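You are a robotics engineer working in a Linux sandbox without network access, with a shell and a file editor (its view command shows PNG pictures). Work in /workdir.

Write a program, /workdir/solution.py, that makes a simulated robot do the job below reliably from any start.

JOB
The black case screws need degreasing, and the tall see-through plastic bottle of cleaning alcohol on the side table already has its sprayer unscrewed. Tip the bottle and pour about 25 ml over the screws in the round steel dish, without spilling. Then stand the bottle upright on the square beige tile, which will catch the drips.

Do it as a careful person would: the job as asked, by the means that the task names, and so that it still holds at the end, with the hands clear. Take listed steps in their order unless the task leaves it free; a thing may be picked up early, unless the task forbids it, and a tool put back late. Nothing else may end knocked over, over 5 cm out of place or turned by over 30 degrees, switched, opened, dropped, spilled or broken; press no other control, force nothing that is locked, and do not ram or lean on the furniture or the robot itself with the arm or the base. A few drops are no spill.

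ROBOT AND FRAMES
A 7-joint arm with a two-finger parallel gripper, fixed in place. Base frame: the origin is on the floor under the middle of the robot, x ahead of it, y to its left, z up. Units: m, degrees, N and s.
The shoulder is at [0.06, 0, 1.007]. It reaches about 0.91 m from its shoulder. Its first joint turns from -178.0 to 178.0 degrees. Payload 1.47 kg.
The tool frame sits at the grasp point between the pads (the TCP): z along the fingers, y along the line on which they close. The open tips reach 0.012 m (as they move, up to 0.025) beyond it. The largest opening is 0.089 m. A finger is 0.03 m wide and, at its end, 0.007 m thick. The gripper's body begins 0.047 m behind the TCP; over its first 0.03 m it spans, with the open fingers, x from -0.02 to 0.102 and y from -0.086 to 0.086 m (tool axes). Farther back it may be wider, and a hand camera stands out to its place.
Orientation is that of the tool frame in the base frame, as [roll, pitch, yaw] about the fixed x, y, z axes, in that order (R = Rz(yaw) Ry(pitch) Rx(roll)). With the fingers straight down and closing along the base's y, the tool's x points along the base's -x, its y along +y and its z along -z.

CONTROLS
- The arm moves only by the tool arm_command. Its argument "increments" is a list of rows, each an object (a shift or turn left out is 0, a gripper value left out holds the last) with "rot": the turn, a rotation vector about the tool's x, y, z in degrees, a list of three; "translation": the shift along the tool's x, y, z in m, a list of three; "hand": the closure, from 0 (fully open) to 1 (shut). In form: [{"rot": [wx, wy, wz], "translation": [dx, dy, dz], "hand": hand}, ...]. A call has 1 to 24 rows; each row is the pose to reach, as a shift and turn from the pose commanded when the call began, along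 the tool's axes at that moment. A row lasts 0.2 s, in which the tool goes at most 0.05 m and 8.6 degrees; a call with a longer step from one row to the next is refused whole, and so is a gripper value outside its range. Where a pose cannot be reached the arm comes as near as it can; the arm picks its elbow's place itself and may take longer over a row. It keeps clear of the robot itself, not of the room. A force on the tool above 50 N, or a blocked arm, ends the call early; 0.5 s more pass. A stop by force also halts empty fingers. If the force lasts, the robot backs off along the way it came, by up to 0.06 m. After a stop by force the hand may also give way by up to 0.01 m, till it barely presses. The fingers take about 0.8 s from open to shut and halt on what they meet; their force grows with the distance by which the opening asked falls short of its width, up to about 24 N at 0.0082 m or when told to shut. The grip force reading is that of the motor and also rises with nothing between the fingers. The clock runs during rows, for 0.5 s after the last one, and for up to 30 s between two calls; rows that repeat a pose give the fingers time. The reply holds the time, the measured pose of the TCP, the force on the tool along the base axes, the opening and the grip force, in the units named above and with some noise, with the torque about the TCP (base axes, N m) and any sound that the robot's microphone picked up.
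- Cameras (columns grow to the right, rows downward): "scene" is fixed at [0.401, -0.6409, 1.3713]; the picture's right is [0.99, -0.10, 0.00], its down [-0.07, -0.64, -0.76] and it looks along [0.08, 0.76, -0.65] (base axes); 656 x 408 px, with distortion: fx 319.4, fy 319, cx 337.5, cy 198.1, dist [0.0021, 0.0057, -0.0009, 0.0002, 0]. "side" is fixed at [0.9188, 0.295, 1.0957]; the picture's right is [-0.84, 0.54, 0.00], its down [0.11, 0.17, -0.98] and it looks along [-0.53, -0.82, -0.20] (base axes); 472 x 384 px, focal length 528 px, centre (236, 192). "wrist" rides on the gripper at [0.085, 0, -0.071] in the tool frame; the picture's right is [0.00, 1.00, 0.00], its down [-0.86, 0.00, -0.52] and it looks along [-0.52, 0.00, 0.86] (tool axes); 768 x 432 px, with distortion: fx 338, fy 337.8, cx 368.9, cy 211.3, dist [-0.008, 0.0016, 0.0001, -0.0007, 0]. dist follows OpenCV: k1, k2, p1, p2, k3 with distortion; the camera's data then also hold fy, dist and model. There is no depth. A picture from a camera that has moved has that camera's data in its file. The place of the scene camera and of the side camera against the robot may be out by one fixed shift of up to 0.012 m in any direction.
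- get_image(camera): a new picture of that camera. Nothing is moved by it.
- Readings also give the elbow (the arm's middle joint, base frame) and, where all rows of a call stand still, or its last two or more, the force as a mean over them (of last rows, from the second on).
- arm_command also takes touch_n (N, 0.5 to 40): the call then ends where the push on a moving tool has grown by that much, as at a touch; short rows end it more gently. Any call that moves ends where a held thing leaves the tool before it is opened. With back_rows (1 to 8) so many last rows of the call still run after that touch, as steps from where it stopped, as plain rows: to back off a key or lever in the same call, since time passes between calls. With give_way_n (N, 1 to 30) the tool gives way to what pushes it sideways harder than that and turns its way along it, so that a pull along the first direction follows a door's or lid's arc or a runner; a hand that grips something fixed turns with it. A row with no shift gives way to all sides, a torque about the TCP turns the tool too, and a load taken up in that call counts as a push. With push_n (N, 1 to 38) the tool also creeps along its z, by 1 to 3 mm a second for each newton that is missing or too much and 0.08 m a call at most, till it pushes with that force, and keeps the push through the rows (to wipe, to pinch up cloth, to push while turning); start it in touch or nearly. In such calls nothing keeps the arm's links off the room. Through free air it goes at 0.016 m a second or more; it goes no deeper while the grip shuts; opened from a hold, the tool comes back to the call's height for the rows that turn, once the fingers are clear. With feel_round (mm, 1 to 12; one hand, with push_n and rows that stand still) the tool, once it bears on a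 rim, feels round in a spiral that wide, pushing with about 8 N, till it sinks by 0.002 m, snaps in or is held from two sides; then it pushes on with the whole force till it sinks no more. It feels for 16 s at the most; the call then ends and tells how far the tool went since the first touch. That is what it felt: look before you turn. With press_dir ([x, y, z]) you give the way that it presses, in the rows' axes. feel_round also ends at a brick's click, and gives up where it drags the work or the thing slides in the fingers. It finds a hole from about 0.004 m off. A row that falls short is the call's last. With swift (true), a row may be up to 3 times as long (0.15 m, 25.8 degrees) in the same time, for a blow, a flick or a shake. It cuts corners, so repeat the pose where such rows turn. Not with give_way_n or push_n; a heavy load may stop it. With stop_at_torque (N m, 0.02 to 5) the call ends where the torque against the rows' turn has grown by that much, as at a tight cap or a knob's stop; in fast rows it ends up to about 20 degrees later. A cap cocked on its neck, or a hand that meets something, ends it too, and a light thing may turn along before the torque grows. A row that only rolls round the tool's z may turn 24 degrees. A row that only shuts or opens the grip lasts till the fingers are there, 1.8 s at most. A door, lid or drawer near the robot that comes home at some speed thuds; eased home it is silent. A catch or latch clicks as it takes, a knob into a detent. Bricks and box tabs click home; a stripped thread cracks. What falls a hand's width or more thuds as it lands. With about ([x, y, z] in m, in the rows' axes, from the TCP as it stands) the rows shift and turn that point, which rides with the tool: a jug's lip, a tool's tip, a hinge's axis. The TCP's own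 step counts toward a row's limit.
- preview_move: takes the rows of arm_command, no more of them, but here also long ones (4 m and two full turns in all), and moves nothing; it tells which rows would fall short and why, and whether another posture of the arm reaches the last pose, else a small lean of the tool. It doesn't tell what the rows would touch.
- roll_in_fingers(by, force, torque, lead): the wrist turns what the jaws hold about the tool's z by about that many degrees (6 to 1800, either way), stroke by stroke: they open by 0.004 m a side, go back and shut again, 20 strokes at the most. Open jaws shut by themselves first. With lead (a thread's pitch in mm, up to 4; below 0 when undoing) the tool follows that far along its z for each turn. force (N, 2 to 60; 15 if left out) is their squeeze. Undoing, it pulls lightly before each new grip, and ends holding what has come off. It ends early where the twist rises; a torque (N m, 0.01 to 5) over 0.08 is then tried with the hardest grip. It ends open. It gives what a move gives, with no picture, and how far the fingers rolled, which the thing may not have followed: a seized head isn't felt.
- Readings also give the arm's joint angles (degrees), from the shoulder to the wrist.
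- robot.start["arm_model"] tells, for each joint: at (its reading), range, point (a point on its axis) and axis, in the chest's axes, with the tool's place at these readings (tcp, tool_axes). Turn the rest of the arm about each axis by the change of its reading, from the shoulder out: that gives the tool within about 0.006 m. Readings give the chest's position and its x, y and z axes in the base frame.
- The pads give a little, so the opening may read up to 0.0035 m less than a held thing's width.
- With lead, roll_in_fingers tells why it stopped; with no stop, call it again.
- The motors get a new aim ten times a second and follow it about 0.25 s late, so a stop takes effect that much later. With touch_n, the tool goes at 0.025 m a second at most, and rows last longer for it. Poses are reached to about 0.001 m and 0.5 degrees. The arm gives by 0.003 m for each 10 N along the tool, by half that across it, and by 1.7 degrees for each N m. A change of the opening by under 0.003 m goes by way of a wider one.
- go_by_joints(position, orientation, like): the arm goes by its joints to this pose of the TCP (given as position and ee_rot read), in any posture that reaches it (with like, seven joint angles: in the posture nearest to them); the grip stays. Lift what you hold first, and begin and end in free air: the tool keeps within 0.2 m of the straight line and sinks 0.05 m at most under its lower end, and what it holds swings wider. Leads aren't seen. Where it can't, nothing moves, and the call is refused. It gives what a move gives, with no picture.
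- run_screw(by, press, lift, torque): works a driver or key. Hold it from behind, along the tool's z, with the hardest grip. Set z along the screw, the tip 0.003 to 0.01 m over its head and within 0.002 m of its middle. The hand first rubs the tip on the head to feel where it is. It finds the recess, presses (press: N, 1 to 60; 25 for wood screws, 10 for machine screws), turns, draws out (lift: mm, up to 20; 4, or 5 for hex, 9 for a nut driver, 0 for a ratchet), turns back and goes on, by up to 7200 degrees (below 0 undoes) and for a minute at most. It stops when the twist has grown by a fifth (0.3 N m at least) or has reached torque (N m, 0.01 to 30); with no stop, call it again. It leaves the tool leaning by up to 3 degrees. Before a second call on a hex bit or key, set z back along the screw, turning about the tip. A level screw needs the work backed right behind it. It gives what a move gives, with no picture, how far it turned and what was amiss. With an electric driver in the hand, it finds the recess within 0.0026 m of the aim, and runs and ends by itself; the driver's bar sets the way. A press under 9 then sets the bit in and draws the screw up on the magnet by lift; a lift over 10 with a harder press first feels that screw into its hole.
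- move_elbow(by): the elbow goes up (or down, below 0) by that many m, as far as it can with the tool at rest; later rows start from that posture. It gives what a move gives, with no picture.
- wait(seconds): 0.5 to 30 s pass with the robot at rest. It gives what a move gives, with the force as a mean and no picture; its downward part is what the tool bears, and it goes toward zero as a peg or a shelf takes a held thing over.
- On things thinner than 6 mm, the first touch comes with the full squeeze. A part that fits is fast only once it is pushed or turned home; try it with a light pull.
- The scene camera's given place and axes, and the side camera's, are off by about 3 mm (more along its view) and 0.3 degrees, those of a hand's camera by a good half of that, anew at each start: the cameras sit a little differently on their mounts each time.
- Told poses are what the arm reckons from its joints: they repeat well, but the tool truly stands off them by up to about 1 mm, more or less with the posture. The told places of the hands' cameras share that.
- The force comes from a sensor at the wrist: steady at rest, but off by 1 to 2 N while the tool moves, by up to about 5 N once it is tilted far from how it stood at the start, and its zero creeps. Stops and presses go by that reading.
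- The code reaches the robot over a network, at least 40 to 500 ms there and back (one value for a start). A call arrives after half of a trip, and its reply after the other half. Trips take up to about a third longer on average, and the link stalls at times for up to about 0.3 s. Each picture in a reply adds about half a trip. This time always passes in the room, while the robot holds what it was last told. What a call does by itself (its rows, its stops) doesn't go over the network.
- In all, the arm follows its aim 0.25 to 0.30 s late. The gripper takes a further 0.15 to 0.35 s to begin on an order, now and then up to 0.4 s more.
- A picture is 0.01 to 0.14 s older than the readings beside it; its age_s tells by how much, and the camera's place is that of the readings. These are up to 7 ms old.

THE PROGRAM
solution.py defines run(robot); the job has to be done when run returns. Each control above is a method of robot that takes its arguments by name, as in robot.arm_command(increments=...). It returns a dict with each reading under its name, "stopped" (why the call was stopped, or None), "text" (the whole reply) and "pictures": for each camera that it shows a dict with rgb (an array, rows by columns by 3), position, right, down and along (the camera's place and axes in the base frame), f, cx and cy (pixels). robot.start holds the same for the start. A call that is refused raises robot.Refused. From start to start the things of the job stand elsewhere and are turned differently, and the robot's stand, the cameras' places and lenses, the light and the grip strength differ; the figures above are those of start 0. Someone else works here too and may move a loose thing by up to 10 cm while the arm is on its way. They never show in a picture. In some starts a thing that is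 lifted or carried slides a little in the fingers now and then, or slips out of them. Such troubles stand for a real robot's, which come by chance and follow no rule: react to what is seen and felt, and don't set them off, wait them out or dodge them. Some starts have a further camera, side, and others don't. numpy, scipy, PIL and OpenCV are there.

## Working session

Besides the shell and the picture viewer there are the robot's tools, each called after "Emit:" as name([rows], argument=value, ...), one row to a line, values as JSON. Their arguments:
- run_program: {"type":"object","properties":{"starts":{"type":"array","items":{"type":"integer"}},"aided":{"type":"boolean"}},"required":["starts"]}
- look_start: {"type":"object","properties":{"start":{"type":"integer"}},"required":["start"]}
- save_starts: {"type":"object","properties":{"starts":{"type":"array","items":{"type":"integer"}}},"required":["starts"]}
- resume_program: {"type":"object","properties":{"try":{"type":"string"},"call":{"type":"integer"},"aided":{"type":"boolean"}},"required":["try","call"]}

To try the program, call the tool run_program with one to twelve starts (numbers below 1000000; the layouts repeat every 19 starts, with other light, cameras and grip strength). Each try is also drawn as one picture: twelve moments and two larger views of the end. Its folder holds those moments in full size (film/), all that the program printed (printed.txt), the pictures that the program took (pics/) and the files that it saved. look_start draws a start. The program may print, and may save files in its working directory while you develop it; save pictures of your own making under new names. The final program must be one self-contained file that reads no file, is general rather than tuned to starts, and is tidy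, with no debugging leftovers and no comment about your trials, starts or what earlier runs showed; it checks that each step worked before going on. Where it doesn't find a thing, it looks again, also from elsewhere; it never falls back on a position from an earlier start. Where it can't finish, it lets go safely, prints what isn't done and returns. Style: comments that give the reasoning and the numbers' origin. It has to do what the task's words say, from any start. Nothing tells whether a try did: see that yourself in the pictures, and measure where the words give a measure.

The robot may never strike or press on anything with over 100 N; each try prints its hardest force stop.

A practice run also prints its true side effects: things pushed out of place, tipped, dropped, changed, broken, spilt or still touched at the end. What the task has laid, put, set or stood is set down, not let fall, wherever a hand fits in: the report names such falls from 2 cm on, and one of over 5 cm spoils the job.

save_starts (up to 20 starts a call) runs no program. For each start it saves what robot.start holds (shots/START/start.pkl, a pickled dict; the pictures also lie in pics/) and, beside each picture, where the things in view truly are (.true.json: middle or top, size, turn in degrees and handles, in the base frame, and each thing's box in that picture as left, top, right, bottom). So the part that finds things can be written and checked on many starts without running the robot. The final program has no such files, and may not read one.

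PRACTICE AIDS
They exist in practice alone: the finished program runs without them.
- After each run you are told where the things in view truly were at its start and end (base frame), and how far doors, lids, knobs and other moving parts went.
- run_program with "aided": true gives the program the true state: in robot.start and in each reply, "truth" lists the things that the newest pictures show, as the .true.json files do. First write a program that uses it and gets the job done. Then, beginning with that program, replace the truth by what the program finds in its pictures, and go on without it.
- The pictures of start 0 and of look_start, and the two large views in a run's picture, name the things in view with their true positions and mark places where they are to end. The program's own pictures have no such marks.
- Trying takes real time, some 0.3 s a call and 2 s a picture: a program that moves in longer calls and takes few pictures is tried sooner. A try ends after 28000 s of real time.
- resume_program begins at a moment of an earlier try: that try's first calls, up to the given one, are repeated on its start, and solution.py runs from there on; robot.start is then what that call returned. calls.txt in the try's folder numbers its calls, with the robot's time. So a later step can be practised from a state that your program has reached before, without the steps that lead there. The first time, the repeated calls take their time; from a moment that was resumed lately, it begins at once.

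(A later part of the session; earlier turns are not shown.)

View /tmp/all_scene.png

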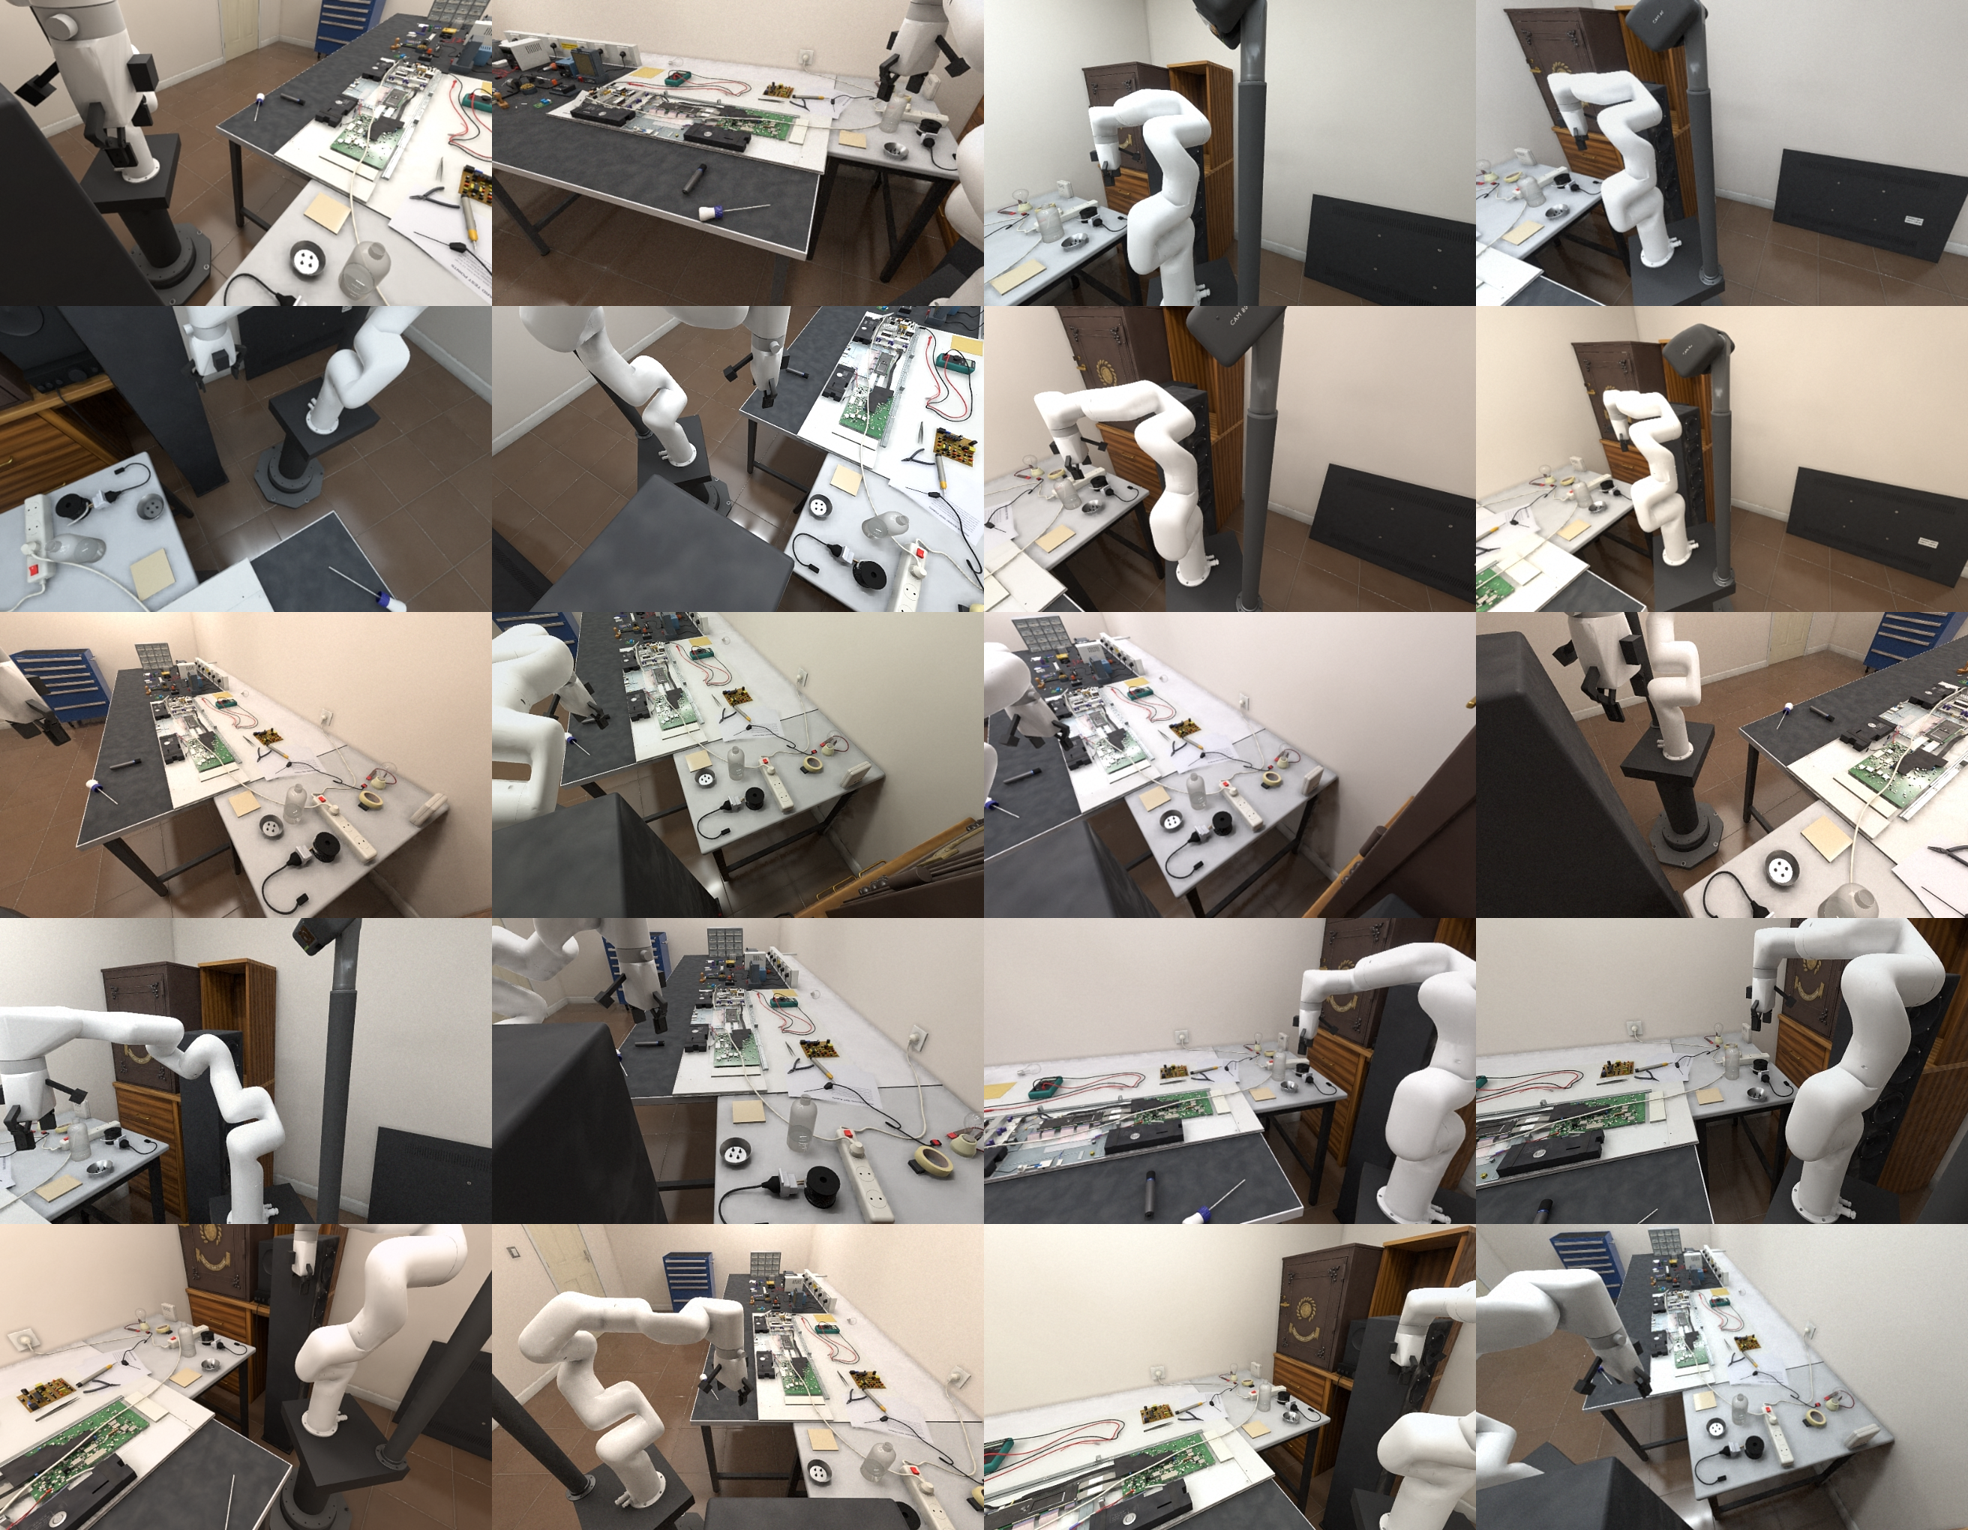

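View /tmp/all_wrist.png

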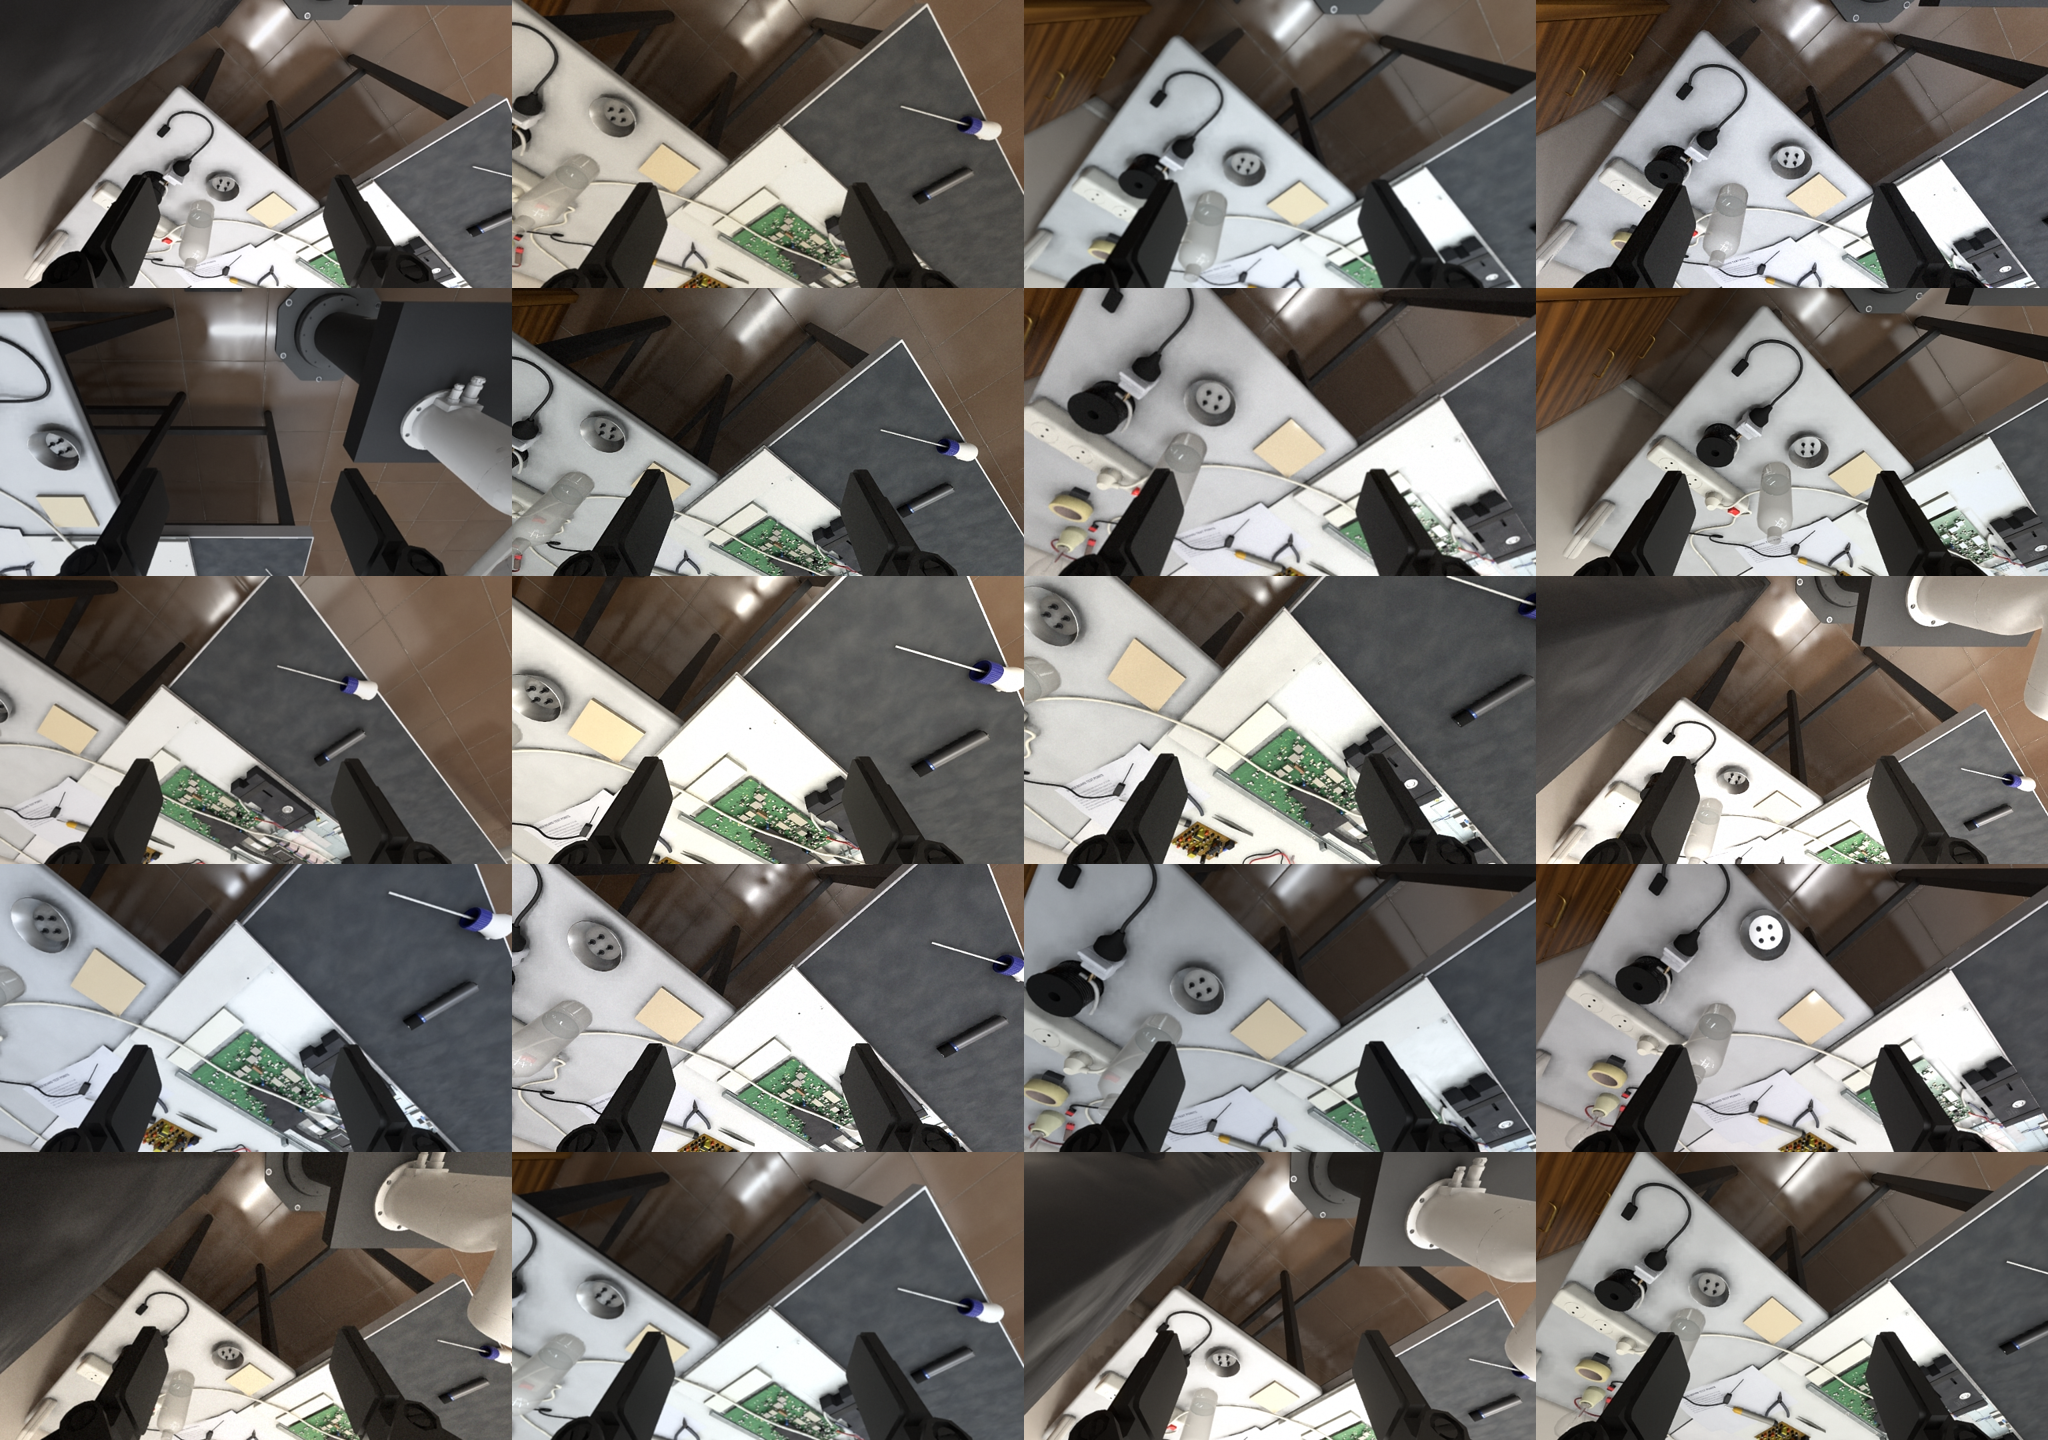

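View /tmp/all_side.png

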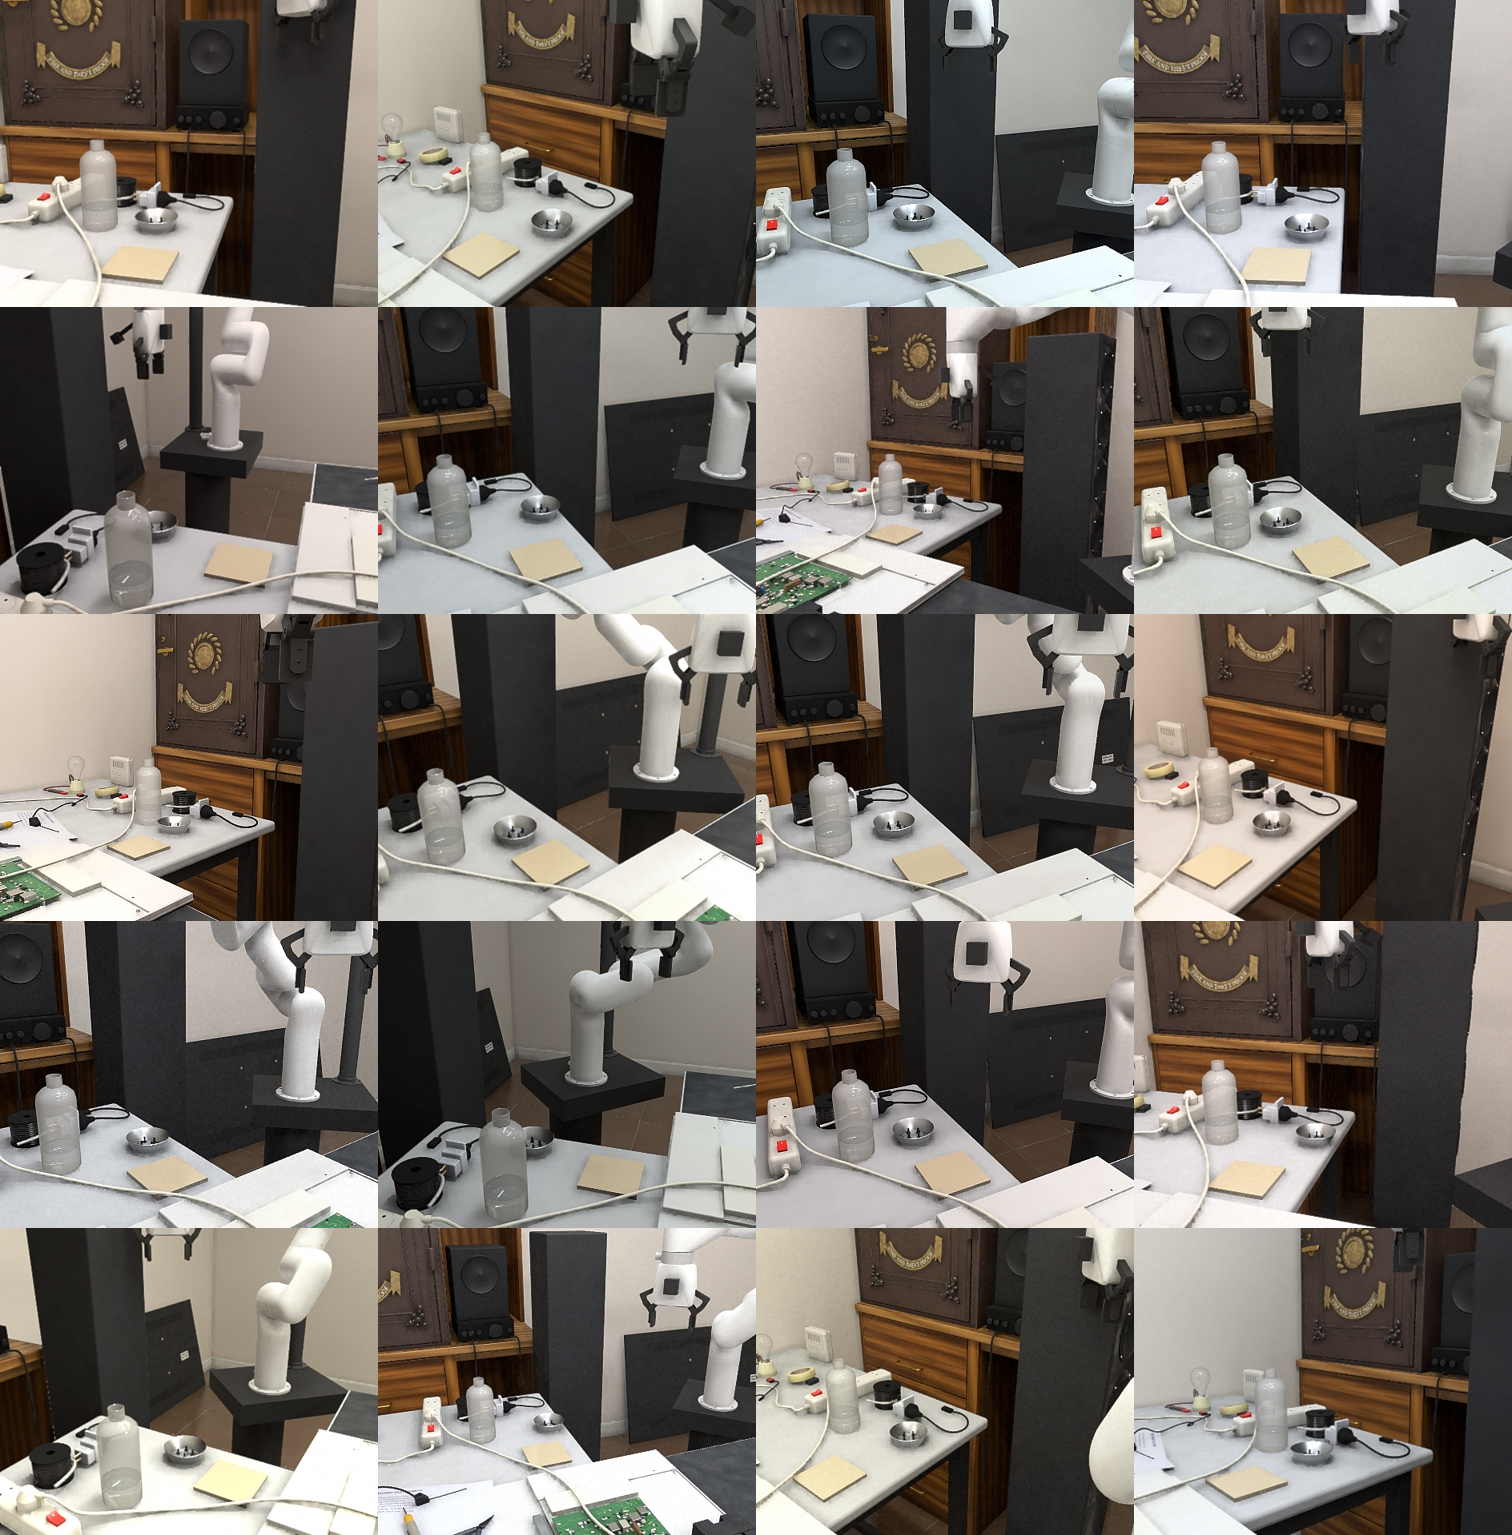

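```bash
cd /workdir; python3 - <<'E'
from PIL import Image
import json
W=Image.new('RGB',(200*10,400*2))
for s in range(20):
    im=Image.open(f'/workdir/shots/{s}/pics/000_side.png')
    t=[t for t in json.load(open(f'shots/{s}/pics/000_side.true.json'))['things'] if t['name']=='spray bottle'][0]
    l,tp,r,b=t['box']; cx=(l+r)/2; cy=(tp+b)/2; h=(b-tp)*0.56
    W.paste(im.crop((int(cx-h/2),int(cy-h),int(cx+h/2),int(cy+h))).resize((200,400),Image.BICUBIC),((s%10)*200,(s//10)*400))
W.save('/tmp/b.png')
E
```

```text
(no output)
```

View /tmp/b.png

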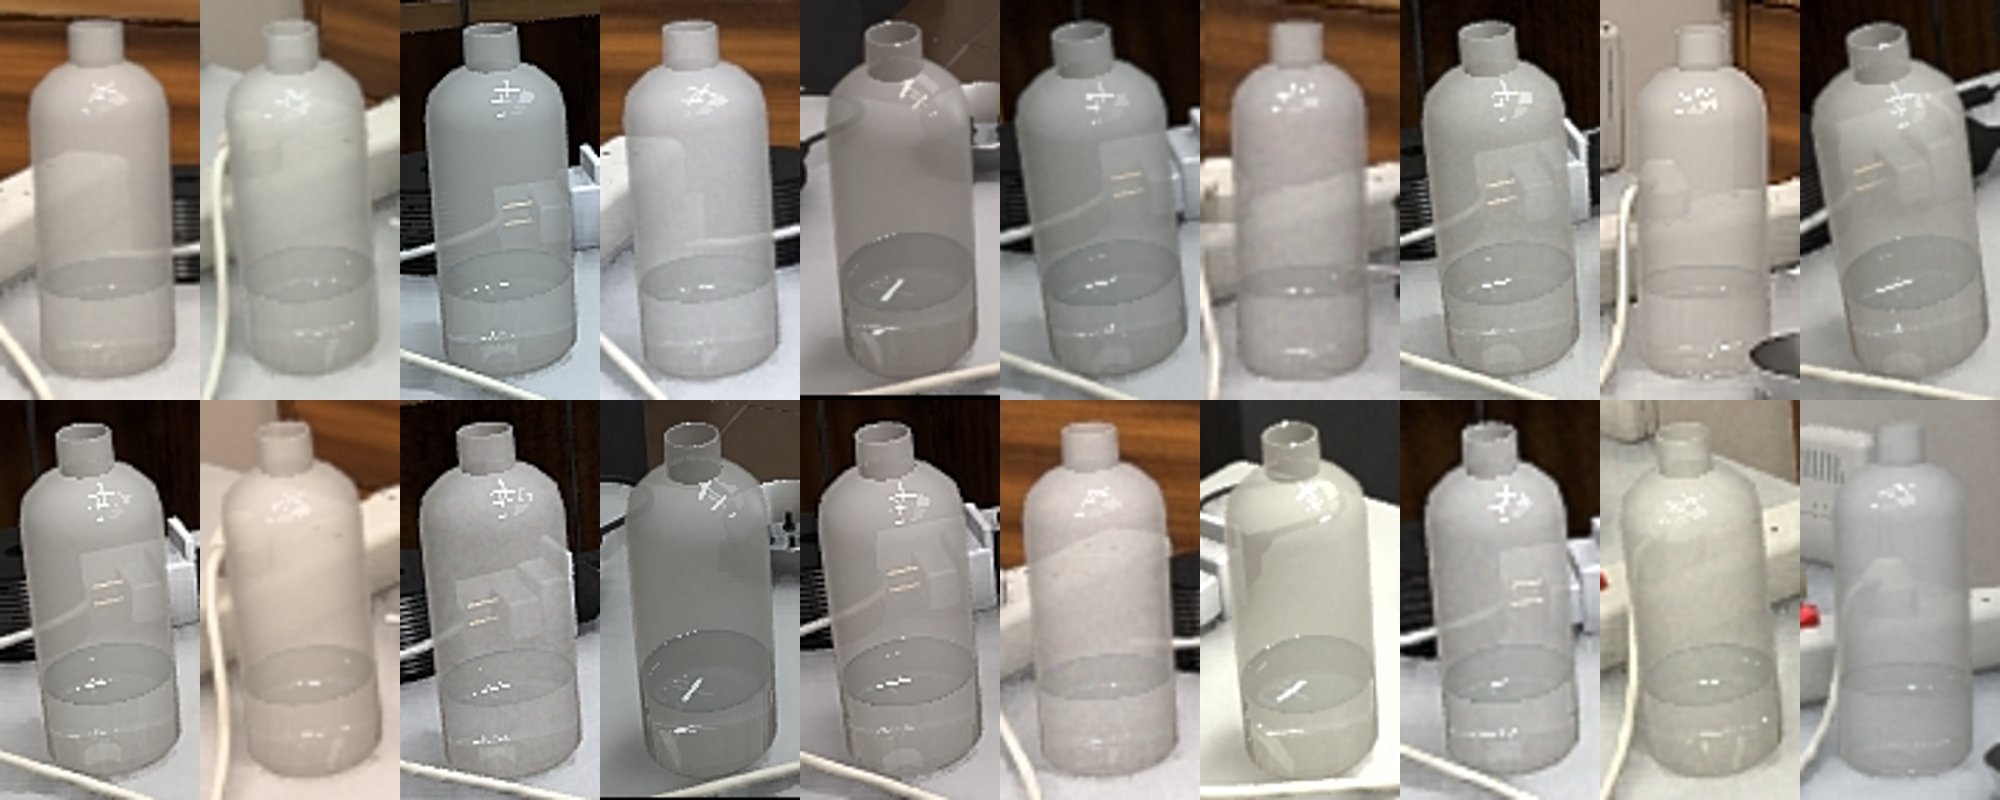

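```bash
cd /workdir; python3 - <<'E'
from PIL import Image
W=Image.new('RGB',(1968,816))
W.paste(Image.open('shots/4/pics/000_scene.png').resize((1312,816),Image.BICUBIC).point(lambda v:255*(v/255)**0.6),(0,0))
W.paste(Image.open('shots/17/pics/000_side.png').point(lambda v:255*(v/255)**0.6),(1312,0))
W.paste(Image.open('shots/6/pics/000_side.png').point(lambda v:255*(v/255)**0.6),(1312,400))
W.save('/tmp/b.png')
E
```

```text
(no output)
```

View /tmp/b.png

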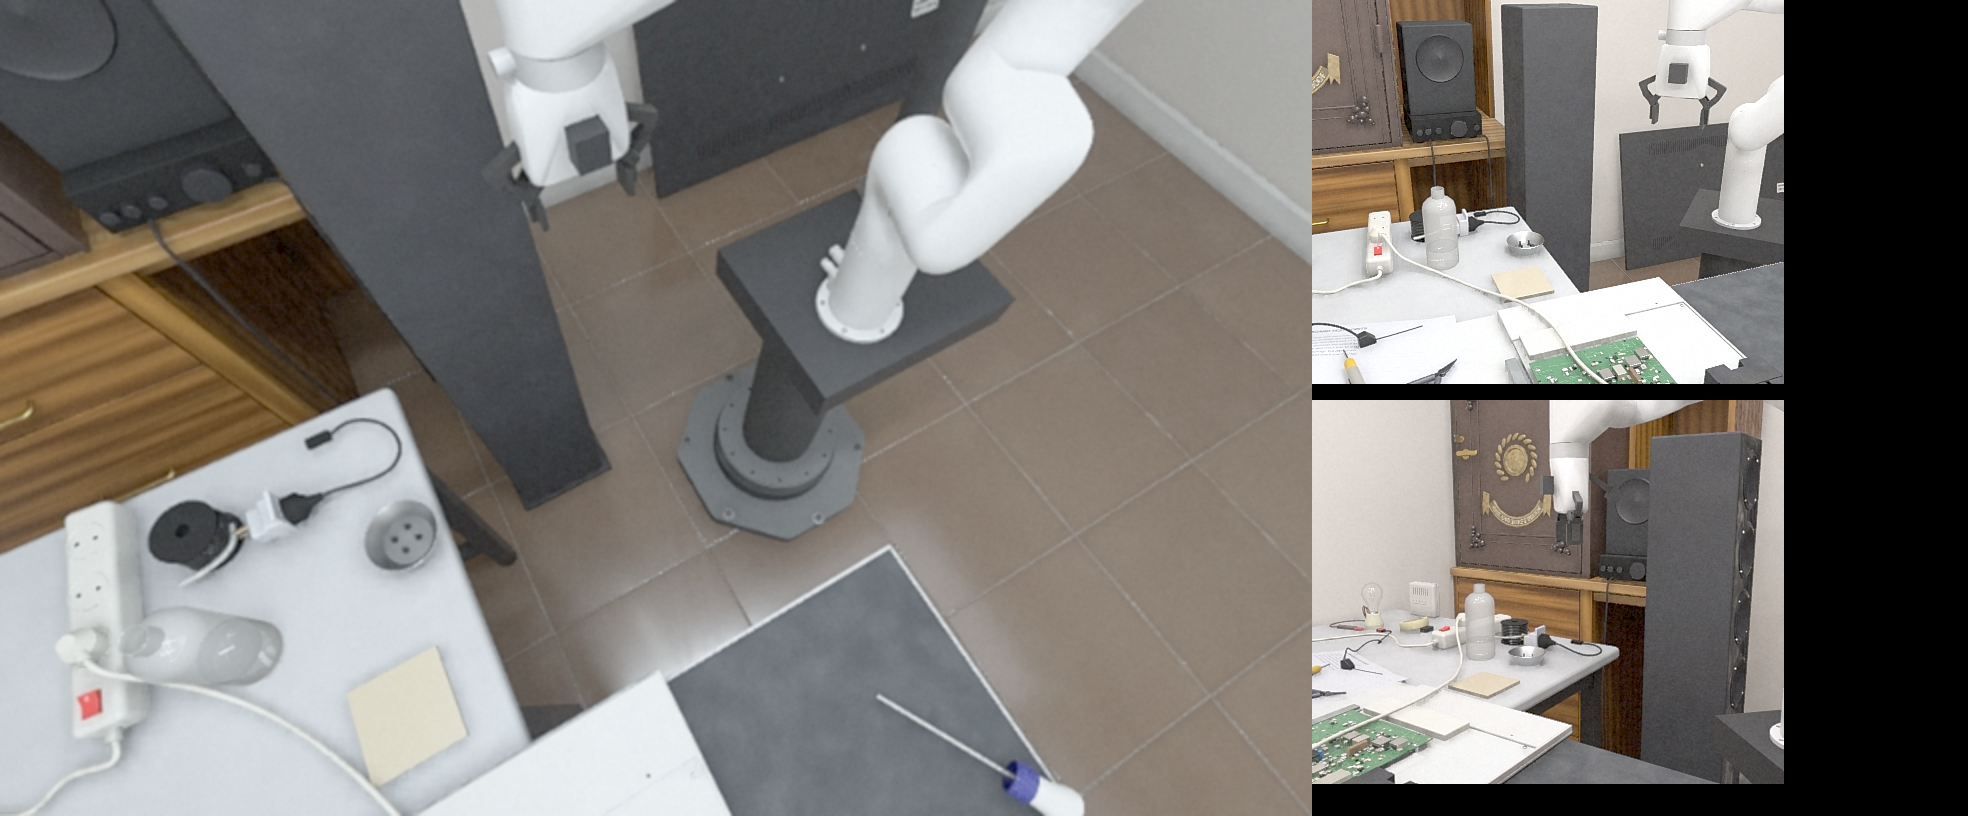

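```bash
cd /workdir; cat > common.py <<'E'
import pickle,json,glob,numpy as np,cv2
def start(s): return pickle.load(open(f'shots/{s}/start.pkl','rb'))
def truth(s):
    th={}
    for f in glob.glob(f'shots/{s}/pics/*.true.json'):
        for t in json.load(open(f))['things']: th[t['name']]=t
    return th
def ray(p,u,v):
    K=np.array([[p['f'],0,p['cx']],[0,p.get('fy',p['f']),p['cy']],[0,0,1.]])
    x,y=cv2.undistortPoints(np.array([[[u,v]]],float),K,np.array(p.get('dist',np.zeros(5)),float))[0,0]
    return x*np.array(p['right'])+y*np.array(p['down'])+np.array(p['along'])
def onz(p,u,v,z):
    d=ray(p,u,v); o=np.array(p['position']); return o+d*(z-o[2])/d[2]
def toroom(s):
    t=truth(s); b=np.array(t['spray bottle']['centre'][:2]); a=np.radians(90-t['spray bottle']['yaw'])
    R=np.array([[np.cos(a),-np.sin(a)],[np.sin(a),np.cos(a)]])
    return lambda p: R@(np.array(p[:2])-b)
E
python3 - <<'E'
from common import *
np.set_printoptions(precision=3,suppress=True)
p=start(4)['pictures']['scene']; f=toroom(4)
for n,u,v,z in [('tower1',527,510,0),('tower2',610,467,0),('corner',392,386,.78),('edge',528,740,.78),('bench',890,546,.78),('board',660,672,.80),('reel',185,530,.82),('strip',90,560,.815),('plug',80,645,.84)]:
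    print(n,f(onz(p,u/2,v/2,z)))
for s in range(19):
    f=toroom(s); t=truth(s); d=start(s)
    print(s,'shoulder',f([.06,0]),'tcp',f(d['position']),d['position'][2],'dish',f(t['screw dish']['centre']),'tile',f(t['ceramic tile']['centre']), np.linalg.norm(f([.06,0])).round(3), d['joint angles'])
p=start(17)['pictures']['side']; f=toroom(17)
for z in (1.2,1.25,1.3): print([f(onz(p,u,v,z)) for u,v in [(208,4),(285,7)]])
print(p['position'])
print(json.dumps(list(truth(6).values()))[:3000])
E
```

```text
tower1 [-0.288  0.262]
tower2 [-0.291  0.494]
corner [-0.249  0.23 ]
edge [0.224 0.23 ]
bench [0.241 0.687]
board [0.233 0.382]
reel [-0.154 -0.023]
strip [-0.172 -0.124]
plug [-0.069 -0.125]
0 shoulder [-0.087  0.738] tcp [-0.196  0.363] 1.1431 dish [-0.019  0.108] tile [0.141 0.129] 0.743 [-61.2, -15.2, 0.0, 103.8, 0.0, 91.4, 118.8]
1 shoulder [-0.087  0.738] tcp [0.114 0.436] 1.1215 dish [-0.008  0.176] tile [0.141 0.129] 0.743 [-91.6, -45.5, 48.9, 110.2, 33.3, 101.4, 134.6]
2 shoulder [-0.037  0.688] tcp [-0.117  0.3  ] 1.0777 dish [-0.018  0.132] tile [0.14 0.13] 0.689 [-55.5, -16.1, -1.0, 115.3, -0.2, 80.8, 123.5]
3 shoulder [0.013 0.687] tcp [-0.126  0.281] 1.0988 dish [0.019 0.163] tile [0.14 0.13] 0.687 [-63.9, -9.2, 0.1, 105.2, 0.0, 84.0, 116.2]
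4 shoulder [-0.07  0.88] tcp [-0.187  0.524] 1.0407 dish [-0.039  0.189] tile [0.14 0.13] 0.883 [-108.4, -20.2, 0.2, 125.0, 0.1, 75.2, 71.8]
5 shoulder [-0.088  0.788] tcp [0.089 0.506] 1.101 dish [-0.018  0.186] tile [0.14 0.13] 0.793 [-34.4, -29.1, 15.7, 121.0, 7.5, 87.1, 159.1]
6 shoulder [-0.037  0.688] tcp [-0.011  0.229] 1.067 dish [-0.029  0.111] tile [0.14 0.13] 0.689 [-28.1, -4.0, -13.1, 104.8, -0.9, 79.0, 139.0]
7 shoulder [0.013 0.638] tcp [-0.183  0.201] 1.1089 dish [-0.003  0.099] tile [0.14 0.13] 0.638 [-65.3, 0.7, -3.9, 92.9, 0.1, 86.4, 110.8]
8 shoulder [-0.037  0.787] tcp [0.282 0.57 ] 1.1449 dish [-0.003  0.093] tile [0.141 0.129] 0.788 [86.0, -33.2, -51.2, 102.6, -25.6, 98.7, -144.3]
9 shoulder [-0.037  0.637] tcp [0.227 0.432] 1.0496 dish [0.029 0.129] tile [0.14 0.13] 0.638 [74.1, -47.5, -45.6, 127.7, -31.8, 89.8, -140.3]
10 shoulder [-0.088  0.687] tcp [0.251 0.333] 1.0956 dish [-0.011  0.124] tile [0.14 0.13] 0.693 [106.0, -33.7, -81.8, 90.8, -33.4, 93.9, -156.6]
11 shoulder [-0.037  0.738] tcp [-0.191  0.479] 1.1409 dish [-0.025  0.136] tile [0.14 0.13] 0.738 [-75.5, -32.0, -0.2, 117.5, -0.1, 94.5, 104.3]
12 shoulder [-0.087  0.738] tcp [0.251 0.384] 1.096 dish [0.021 0.165] tile [0.141 0.129] 0.743 [108.1, -39.9, -78.1, 90.1, -39.3, 97.5, -152.6]
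13 shoulder [-0.037  0.637] tcp [0.144 0.381] 1.0951 dish [-0.025  0.177] tile [0.14 0.13] 0.638 [-107.6, -72.8, 41.9, 119.0, 46.7, 118.5, 114.0]
14 shoulder [-0.037  0.738] tcp [0.019 0.256] 1.0432 dish [-0.003  0.117] tile [0.14 0.13] 0.738 [-35.7, 1.1, -2.6, 103.1, 0.2, 75.8, 141.5]
15 shoulder [-0.037  0.637] tcp [-0.035  0.219] 1.1075 dish [-0.047  0.192] tile [0.14 0.13] 0.638 [-30.8, -11.5, -12.1, 105.8, -2.4, 85.4, 137.5]
16 shoulder [0.013 0.687] tcp [-0.194  0.455] 1.1352 dish [0.023 0.166] tile [0.14 0.13] 0.687 [-86.9, -30.3, 0.2, 117.3, 0.0, 93.1, 93.2]
17 shoulder [-0.037  0.787] tcp [0.102 0.482] 1.0737 dish [-0.001  0.182] tile [0.141 0.129] 0.788 [-85.2, -44.7, 43.2, 123.8, 28.7, 91.7, 129.4]
18 shoulder [0.013 0.687] tcp [-0.215  0.469] 1.1006 dish [-0.056  0.149] tile [0.14 0.13] 0.687 [-91.0, -30.8, -0.2, 123.3, 0.1, 87.7, 89.1]
[array([-2.784,  1.055]), array([-2.139,  1.352])]
[array([-1.412,  0.626]), array([-1.001,  0.816])]
[array([-0.041,  0.198]), array([0.137, 0.28 ])]
[1.444 0.089 1.338]
[{"name": "spray bottle", "centre": [0.573, -0.46, 0.865], "size": [0.067, 0.066, 0.17], "yaw": 135.0, "tilt": 0, "foot_top_z": [0.78, 0.95], "box": [92, 226, 131, 272]}, {"name": "screw dish", "centre": [0.474, -0.402, 0.793], "size": [0.084, 0.082, 0.025], "yaw": -71.0, "tilt": 0, "foot_top_z": [0.78, 0.805], "box": [130, 259, 158, 278]}, {"name": "ceramic tile", "centre": [0.58, -0.269, 0.784], "size": [0.1, 0.1, 0.008], "yaw": 135.0, "tilt": 0, "foot_top_z": [0.78, 0.788], "box": [68, 291, 123, 330]}, {"name": "back cover screw", "centre": [0.479, -0.416, 0.79], "size": [0.009, 0.009, 0.013], "yaw": -71.0, "tilt": 0, "foot_top_z": [0.784, 0.797]}, {"name": "black plug", "centre": [0.409, -0.481, 0.801], "size": [0.037, 0.037, 0.04], "yaw": -45.0, "tilt":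 90, "foot_top_z": [0.782, 0.819], "box": [161, 243, 174, 254]}, {"name": "black mains lead", "centre": [0.326, -0.451, 0.787], "corners": [[0.309, -0.507, 0.784], [0.396, -0.468, 0.801], [0.337, -0.414, 0.784], [0.288, -0.444, 0.783]], "top_z": 0.801, "box": [172, 243, 206, 261]}, {"name": "travel adaptor", "centre": [0.444, -0.516, 0.807], "size": [0.055, 0.04, 0.058], "yaw": -45.0, "tilt": 90, "foot_top_z": [0.78, 0.835], "box": [155, 238, 170, 254]}, {"name": "appliance connector", "centre": [0.329, -0.52, 0.785], "size": [0.032, 0.016, 0.01], "yaw": 135.0, "tilt": 0, "foot_top_z": [0.78, 0.79], "box": [191, 239, 199, 245]}, {"name": "wire reel", "centre": [0.483, -0.574, 0.806], "size": [0.08, 0.078, 0.053], "yaw": 145.0, "tilt": 0, "foot_top_z": [0.78, 0.833], "box": [139, 225, 166, 248]}, {"name": "television plug", "centre": [0.608, -0.598, 0.838], "size": [0.034, 0.034, 0.03], "yaw": 131.0, "tilt": 0, "foot_top_z": [0.823, 0.853], "box": [110, 228, 122, 238]}, {"name": "power strip switch", "centre": [0.653, -0.559, 0.826], "handles": [[0.654, -0.558, 0.829]], "moves": "turns", "axis": [0.66, -0.75, 0.0], "pivot": [0.653, -0.559, 0.823], "now": -12.0, "shut_open": [-12.0, 12.0]}, {"name": "power strip", "centre": [0.578, -0.624, 0.801], "size": [0.05, 0.25, 0.043], "yaw": 131.0, "tilt": 0, "foot_top_z": [0.78, 0.823], "box": [89, 215, 164, 257]}]
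```

```bash
cd /workdir; cat > kin.py <<'E'
import numpy as np
from scipy.spatial.transform import Rotation as Rot
from scipy.optimize import least_squares
from common import *
def rot(axis,deg): return Rot.from_rotvec(np.radians(deg)*np.array(axis,float)/np.linalg.norm(axis)).as_matrix()
class Arm:
    def __init__(s,st):
        m=st['arm_model']; s.at=np.array(m['at']); s.rng=np.array(m['range']); s.pt=np.array(m['point']); s.ax=np.array(m['axis']); s.tcp=np.array(m['tcp']); s.R=np.array(m['tool_axes']).T; s.ch=np.array(st['chest position'])
    def fk(s,q,all=False):
        R=np.eye(3); t=np.zeros(3); pts=[]
        for i in range(7):
            pts.append(R@s.pt[i]+t+s.ch)
            Ri=rot(s.ax[i],q[i]-s.at[i]); t=R@(s.pt[i]-Ri@s.pt[i])+t; R=R@Ri
        if all: return pts
        return R@s.tcp+t+s.ch,R@s.R
    def ik(s,p,R,q0):
        def f(q):
            a,b=s.fk(q); return np.r_[(a-p)*1000,Rot.from_matrix(b@R.T).as_rotvec()*300,(q-q0)*0.003]
        r=least_squares(f,np.clip(q0,s.rng[:,0]+1,s.rng[:,1]-1),bounds=(s.rng[:,0],s.rng[:,1])); return r.x,np.linalg.norm(r.fun[:6])
def level(az,pitch):
    return rot([0,0,1],az)@rot([0,1,0],pitch)@np.array([[0,0,1.],[0,-1,0],[1,0,0]])
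if __name__=='__main__':
    np.set_printoptions(precision=3,suppress=True,linewidth=200)
    for s in (0,4,7,8,15):
        st=start(s); A=Arm(st); t=truth(s); b=np.array(t['spray bottle']['centre']); d=np.array(t['screw dish']['centre'])
        az=np.degrees(np.arctan2(b[1],b[0]-.06))
        for pitch in (10,15,20,25):
            R=level(az,pitch); p=np.r_[b[:2],.875]-0.003*R[:,2]
            q,e=A.ik(p,R,np.array([az,30,0,80,0,-10,0.])); print(s,pitch,q.round(0),round(e,1),A.fk(q,1)[5][2].round(3))
        for back,z in ((.15,.9),(.25,1.0),(.3,1.1),(.35,1.15)):
            u=np.array([np.cos(np.radians(az)),np.sin(np.radians(az)),0])
            q,e=A.ik(np.r_[b[:2],z]-back*u,level(az,20),np.array([az,0,0,130,0,-30,0.])); print('  view',back,z,q.round(0),round(e,1),A.fk(q,1)[5][2].round(3))
E
python3 kin.py
```

```text
0 10 [-38.  57.   0.  99.   0. -56.  -0.] 0.0 0.843
0 15 [-38.  53.   0. 102.   0. -50.  -0.] 0.0 0.866
0 20 [-38.  49.   0. 103.   0. -43.  -0.] 0.0 0.889
0 25 [-38.  46.  -0. 104.   0. -35.  -0.] 0.0 0.912
  view 0.15 0.9 [-38.  30.   0. 139.   0. -59.  -0.] 0.0 0.913
  view 0.25 1.0 [-38.  -3.   0. 161.   0. -48.  -0.] 0.0 1.013
  view 0.3 1.1 [-38. -35.   0. 166.   0. -21.  -0.] 0.0 1.113
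  view 0.35 1.15 [-38. -56.   0. 167.   0.  -1.  -0.] 0.0 1.163
4 10 [-85.  87.   0.  36.  -0. -23.   0.] 0.0 0.844
4 15 [-85.  81.   0.  44.  -0. -20.   0.] 0.0 0.866
4 20 [-85.  77.   0.  48.  -0. -15.  -0.] 0.0 0.889
4 25 [-85.  74.   0.  50.  -0.  -9.  -0.] 0.0 0.912
  view 0.15 0.9 [-85.  45.  -0. 107.  -0. -42.   0.] 0.0 0.913
  view 0.25 1.0 [-85.  17.   0. 133.  -0. -40.   0.] 0.0 1.013
  view 0.3 1.1 [-85.  -4.  -0. 140.  -0. -26.   0.] 0.0 1.113
  view 0.35 1.15 [-85. -19.  -0. 145.  -0. -16.   0.] 0.0 1.163
7 10 [-46.  47.   0. 124.   0. -71.   0.] 0.0 0.844
7 15 [-46.  42.   0. 127.   0. -64.   0.] 0.0 0.866
7 20 [-46.  38.   0. 128.   0. -57.   0.] 0.0 0.889
7 25 [-46.  35.   0. 129.   0. -49.   0.] 0.0 0.912
  view 0.15 0.9 [-46.  23.   0. 159.   0. -71.   0.] 0.0 0.913
  view 0.25 1.0 [-16. -28. -21. 181.  19. -48. -18.] 0.0 1.017
  view 0.3 1.1 [-47. -75.   5. 181.  14.   4.  -8.] 0.0 1.114
  view 0.35 1.15 [-46. -95.   0. 176.   0.  29.   0.] 0.0 1.163
8 10 [-42.  63.   0.  86.   0. -49.  -0.] 0.0 0.844
8 15 [-42.  59.   0.  89.   0. -43.  -0.] 0.0 0.866
8 20 [-42.  56.  -0.  90.   0. -36.  -0.] 0.0 0.889
8 25 [-42.  53.  -0.  91.   0. -29.  -0.] 0.0 0.912
  view 0.15 0.9 [-42.  34.   0. 129.   0. -53.  -0.] 0.0 0.913
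  view 0.25 1.0 [-42.   4.   0. 153.   0. -46.  -0.] 0.0 1.013
  view 0.3 1.1 [-42. -24.   0. 158.   0. -24.  -0.] 0.0 1.113
  view 0.35 1.15 [-42. -42.   0. 161.  -0.  -9.   0.] 0.0 1.163
15 10 [-42.  47.  -0. 124.  -0. -71.   0.] 0.0 0.843
15 15 [-42.  42.  -0. 127.  -0. -64.   0.] 0.0 0.866
15 20 [-42.  38.  -0. 128.  -0. -57.   0.] 0.0 0.889
15 25 [-42.  35.  -0. 129.  -0. -49.   0.] 0.0 0.912
  view 0.15 0.9 [-42.  23.  -0. 159.  -0. -71.   0.] 0.0 0.913
  view 0.25 1.0 [-71. -28.  21. 181. -18. -48.  18.] 0.0 1.016
  view 0.3 1.1 [-41. -75.  -5. 181. -13.   4.   8.] 0.0 1.114
  view 0.35 1.15 [-42. -95.  -0. 176.  -0.  29.  -0.] 0.0 1.163
```

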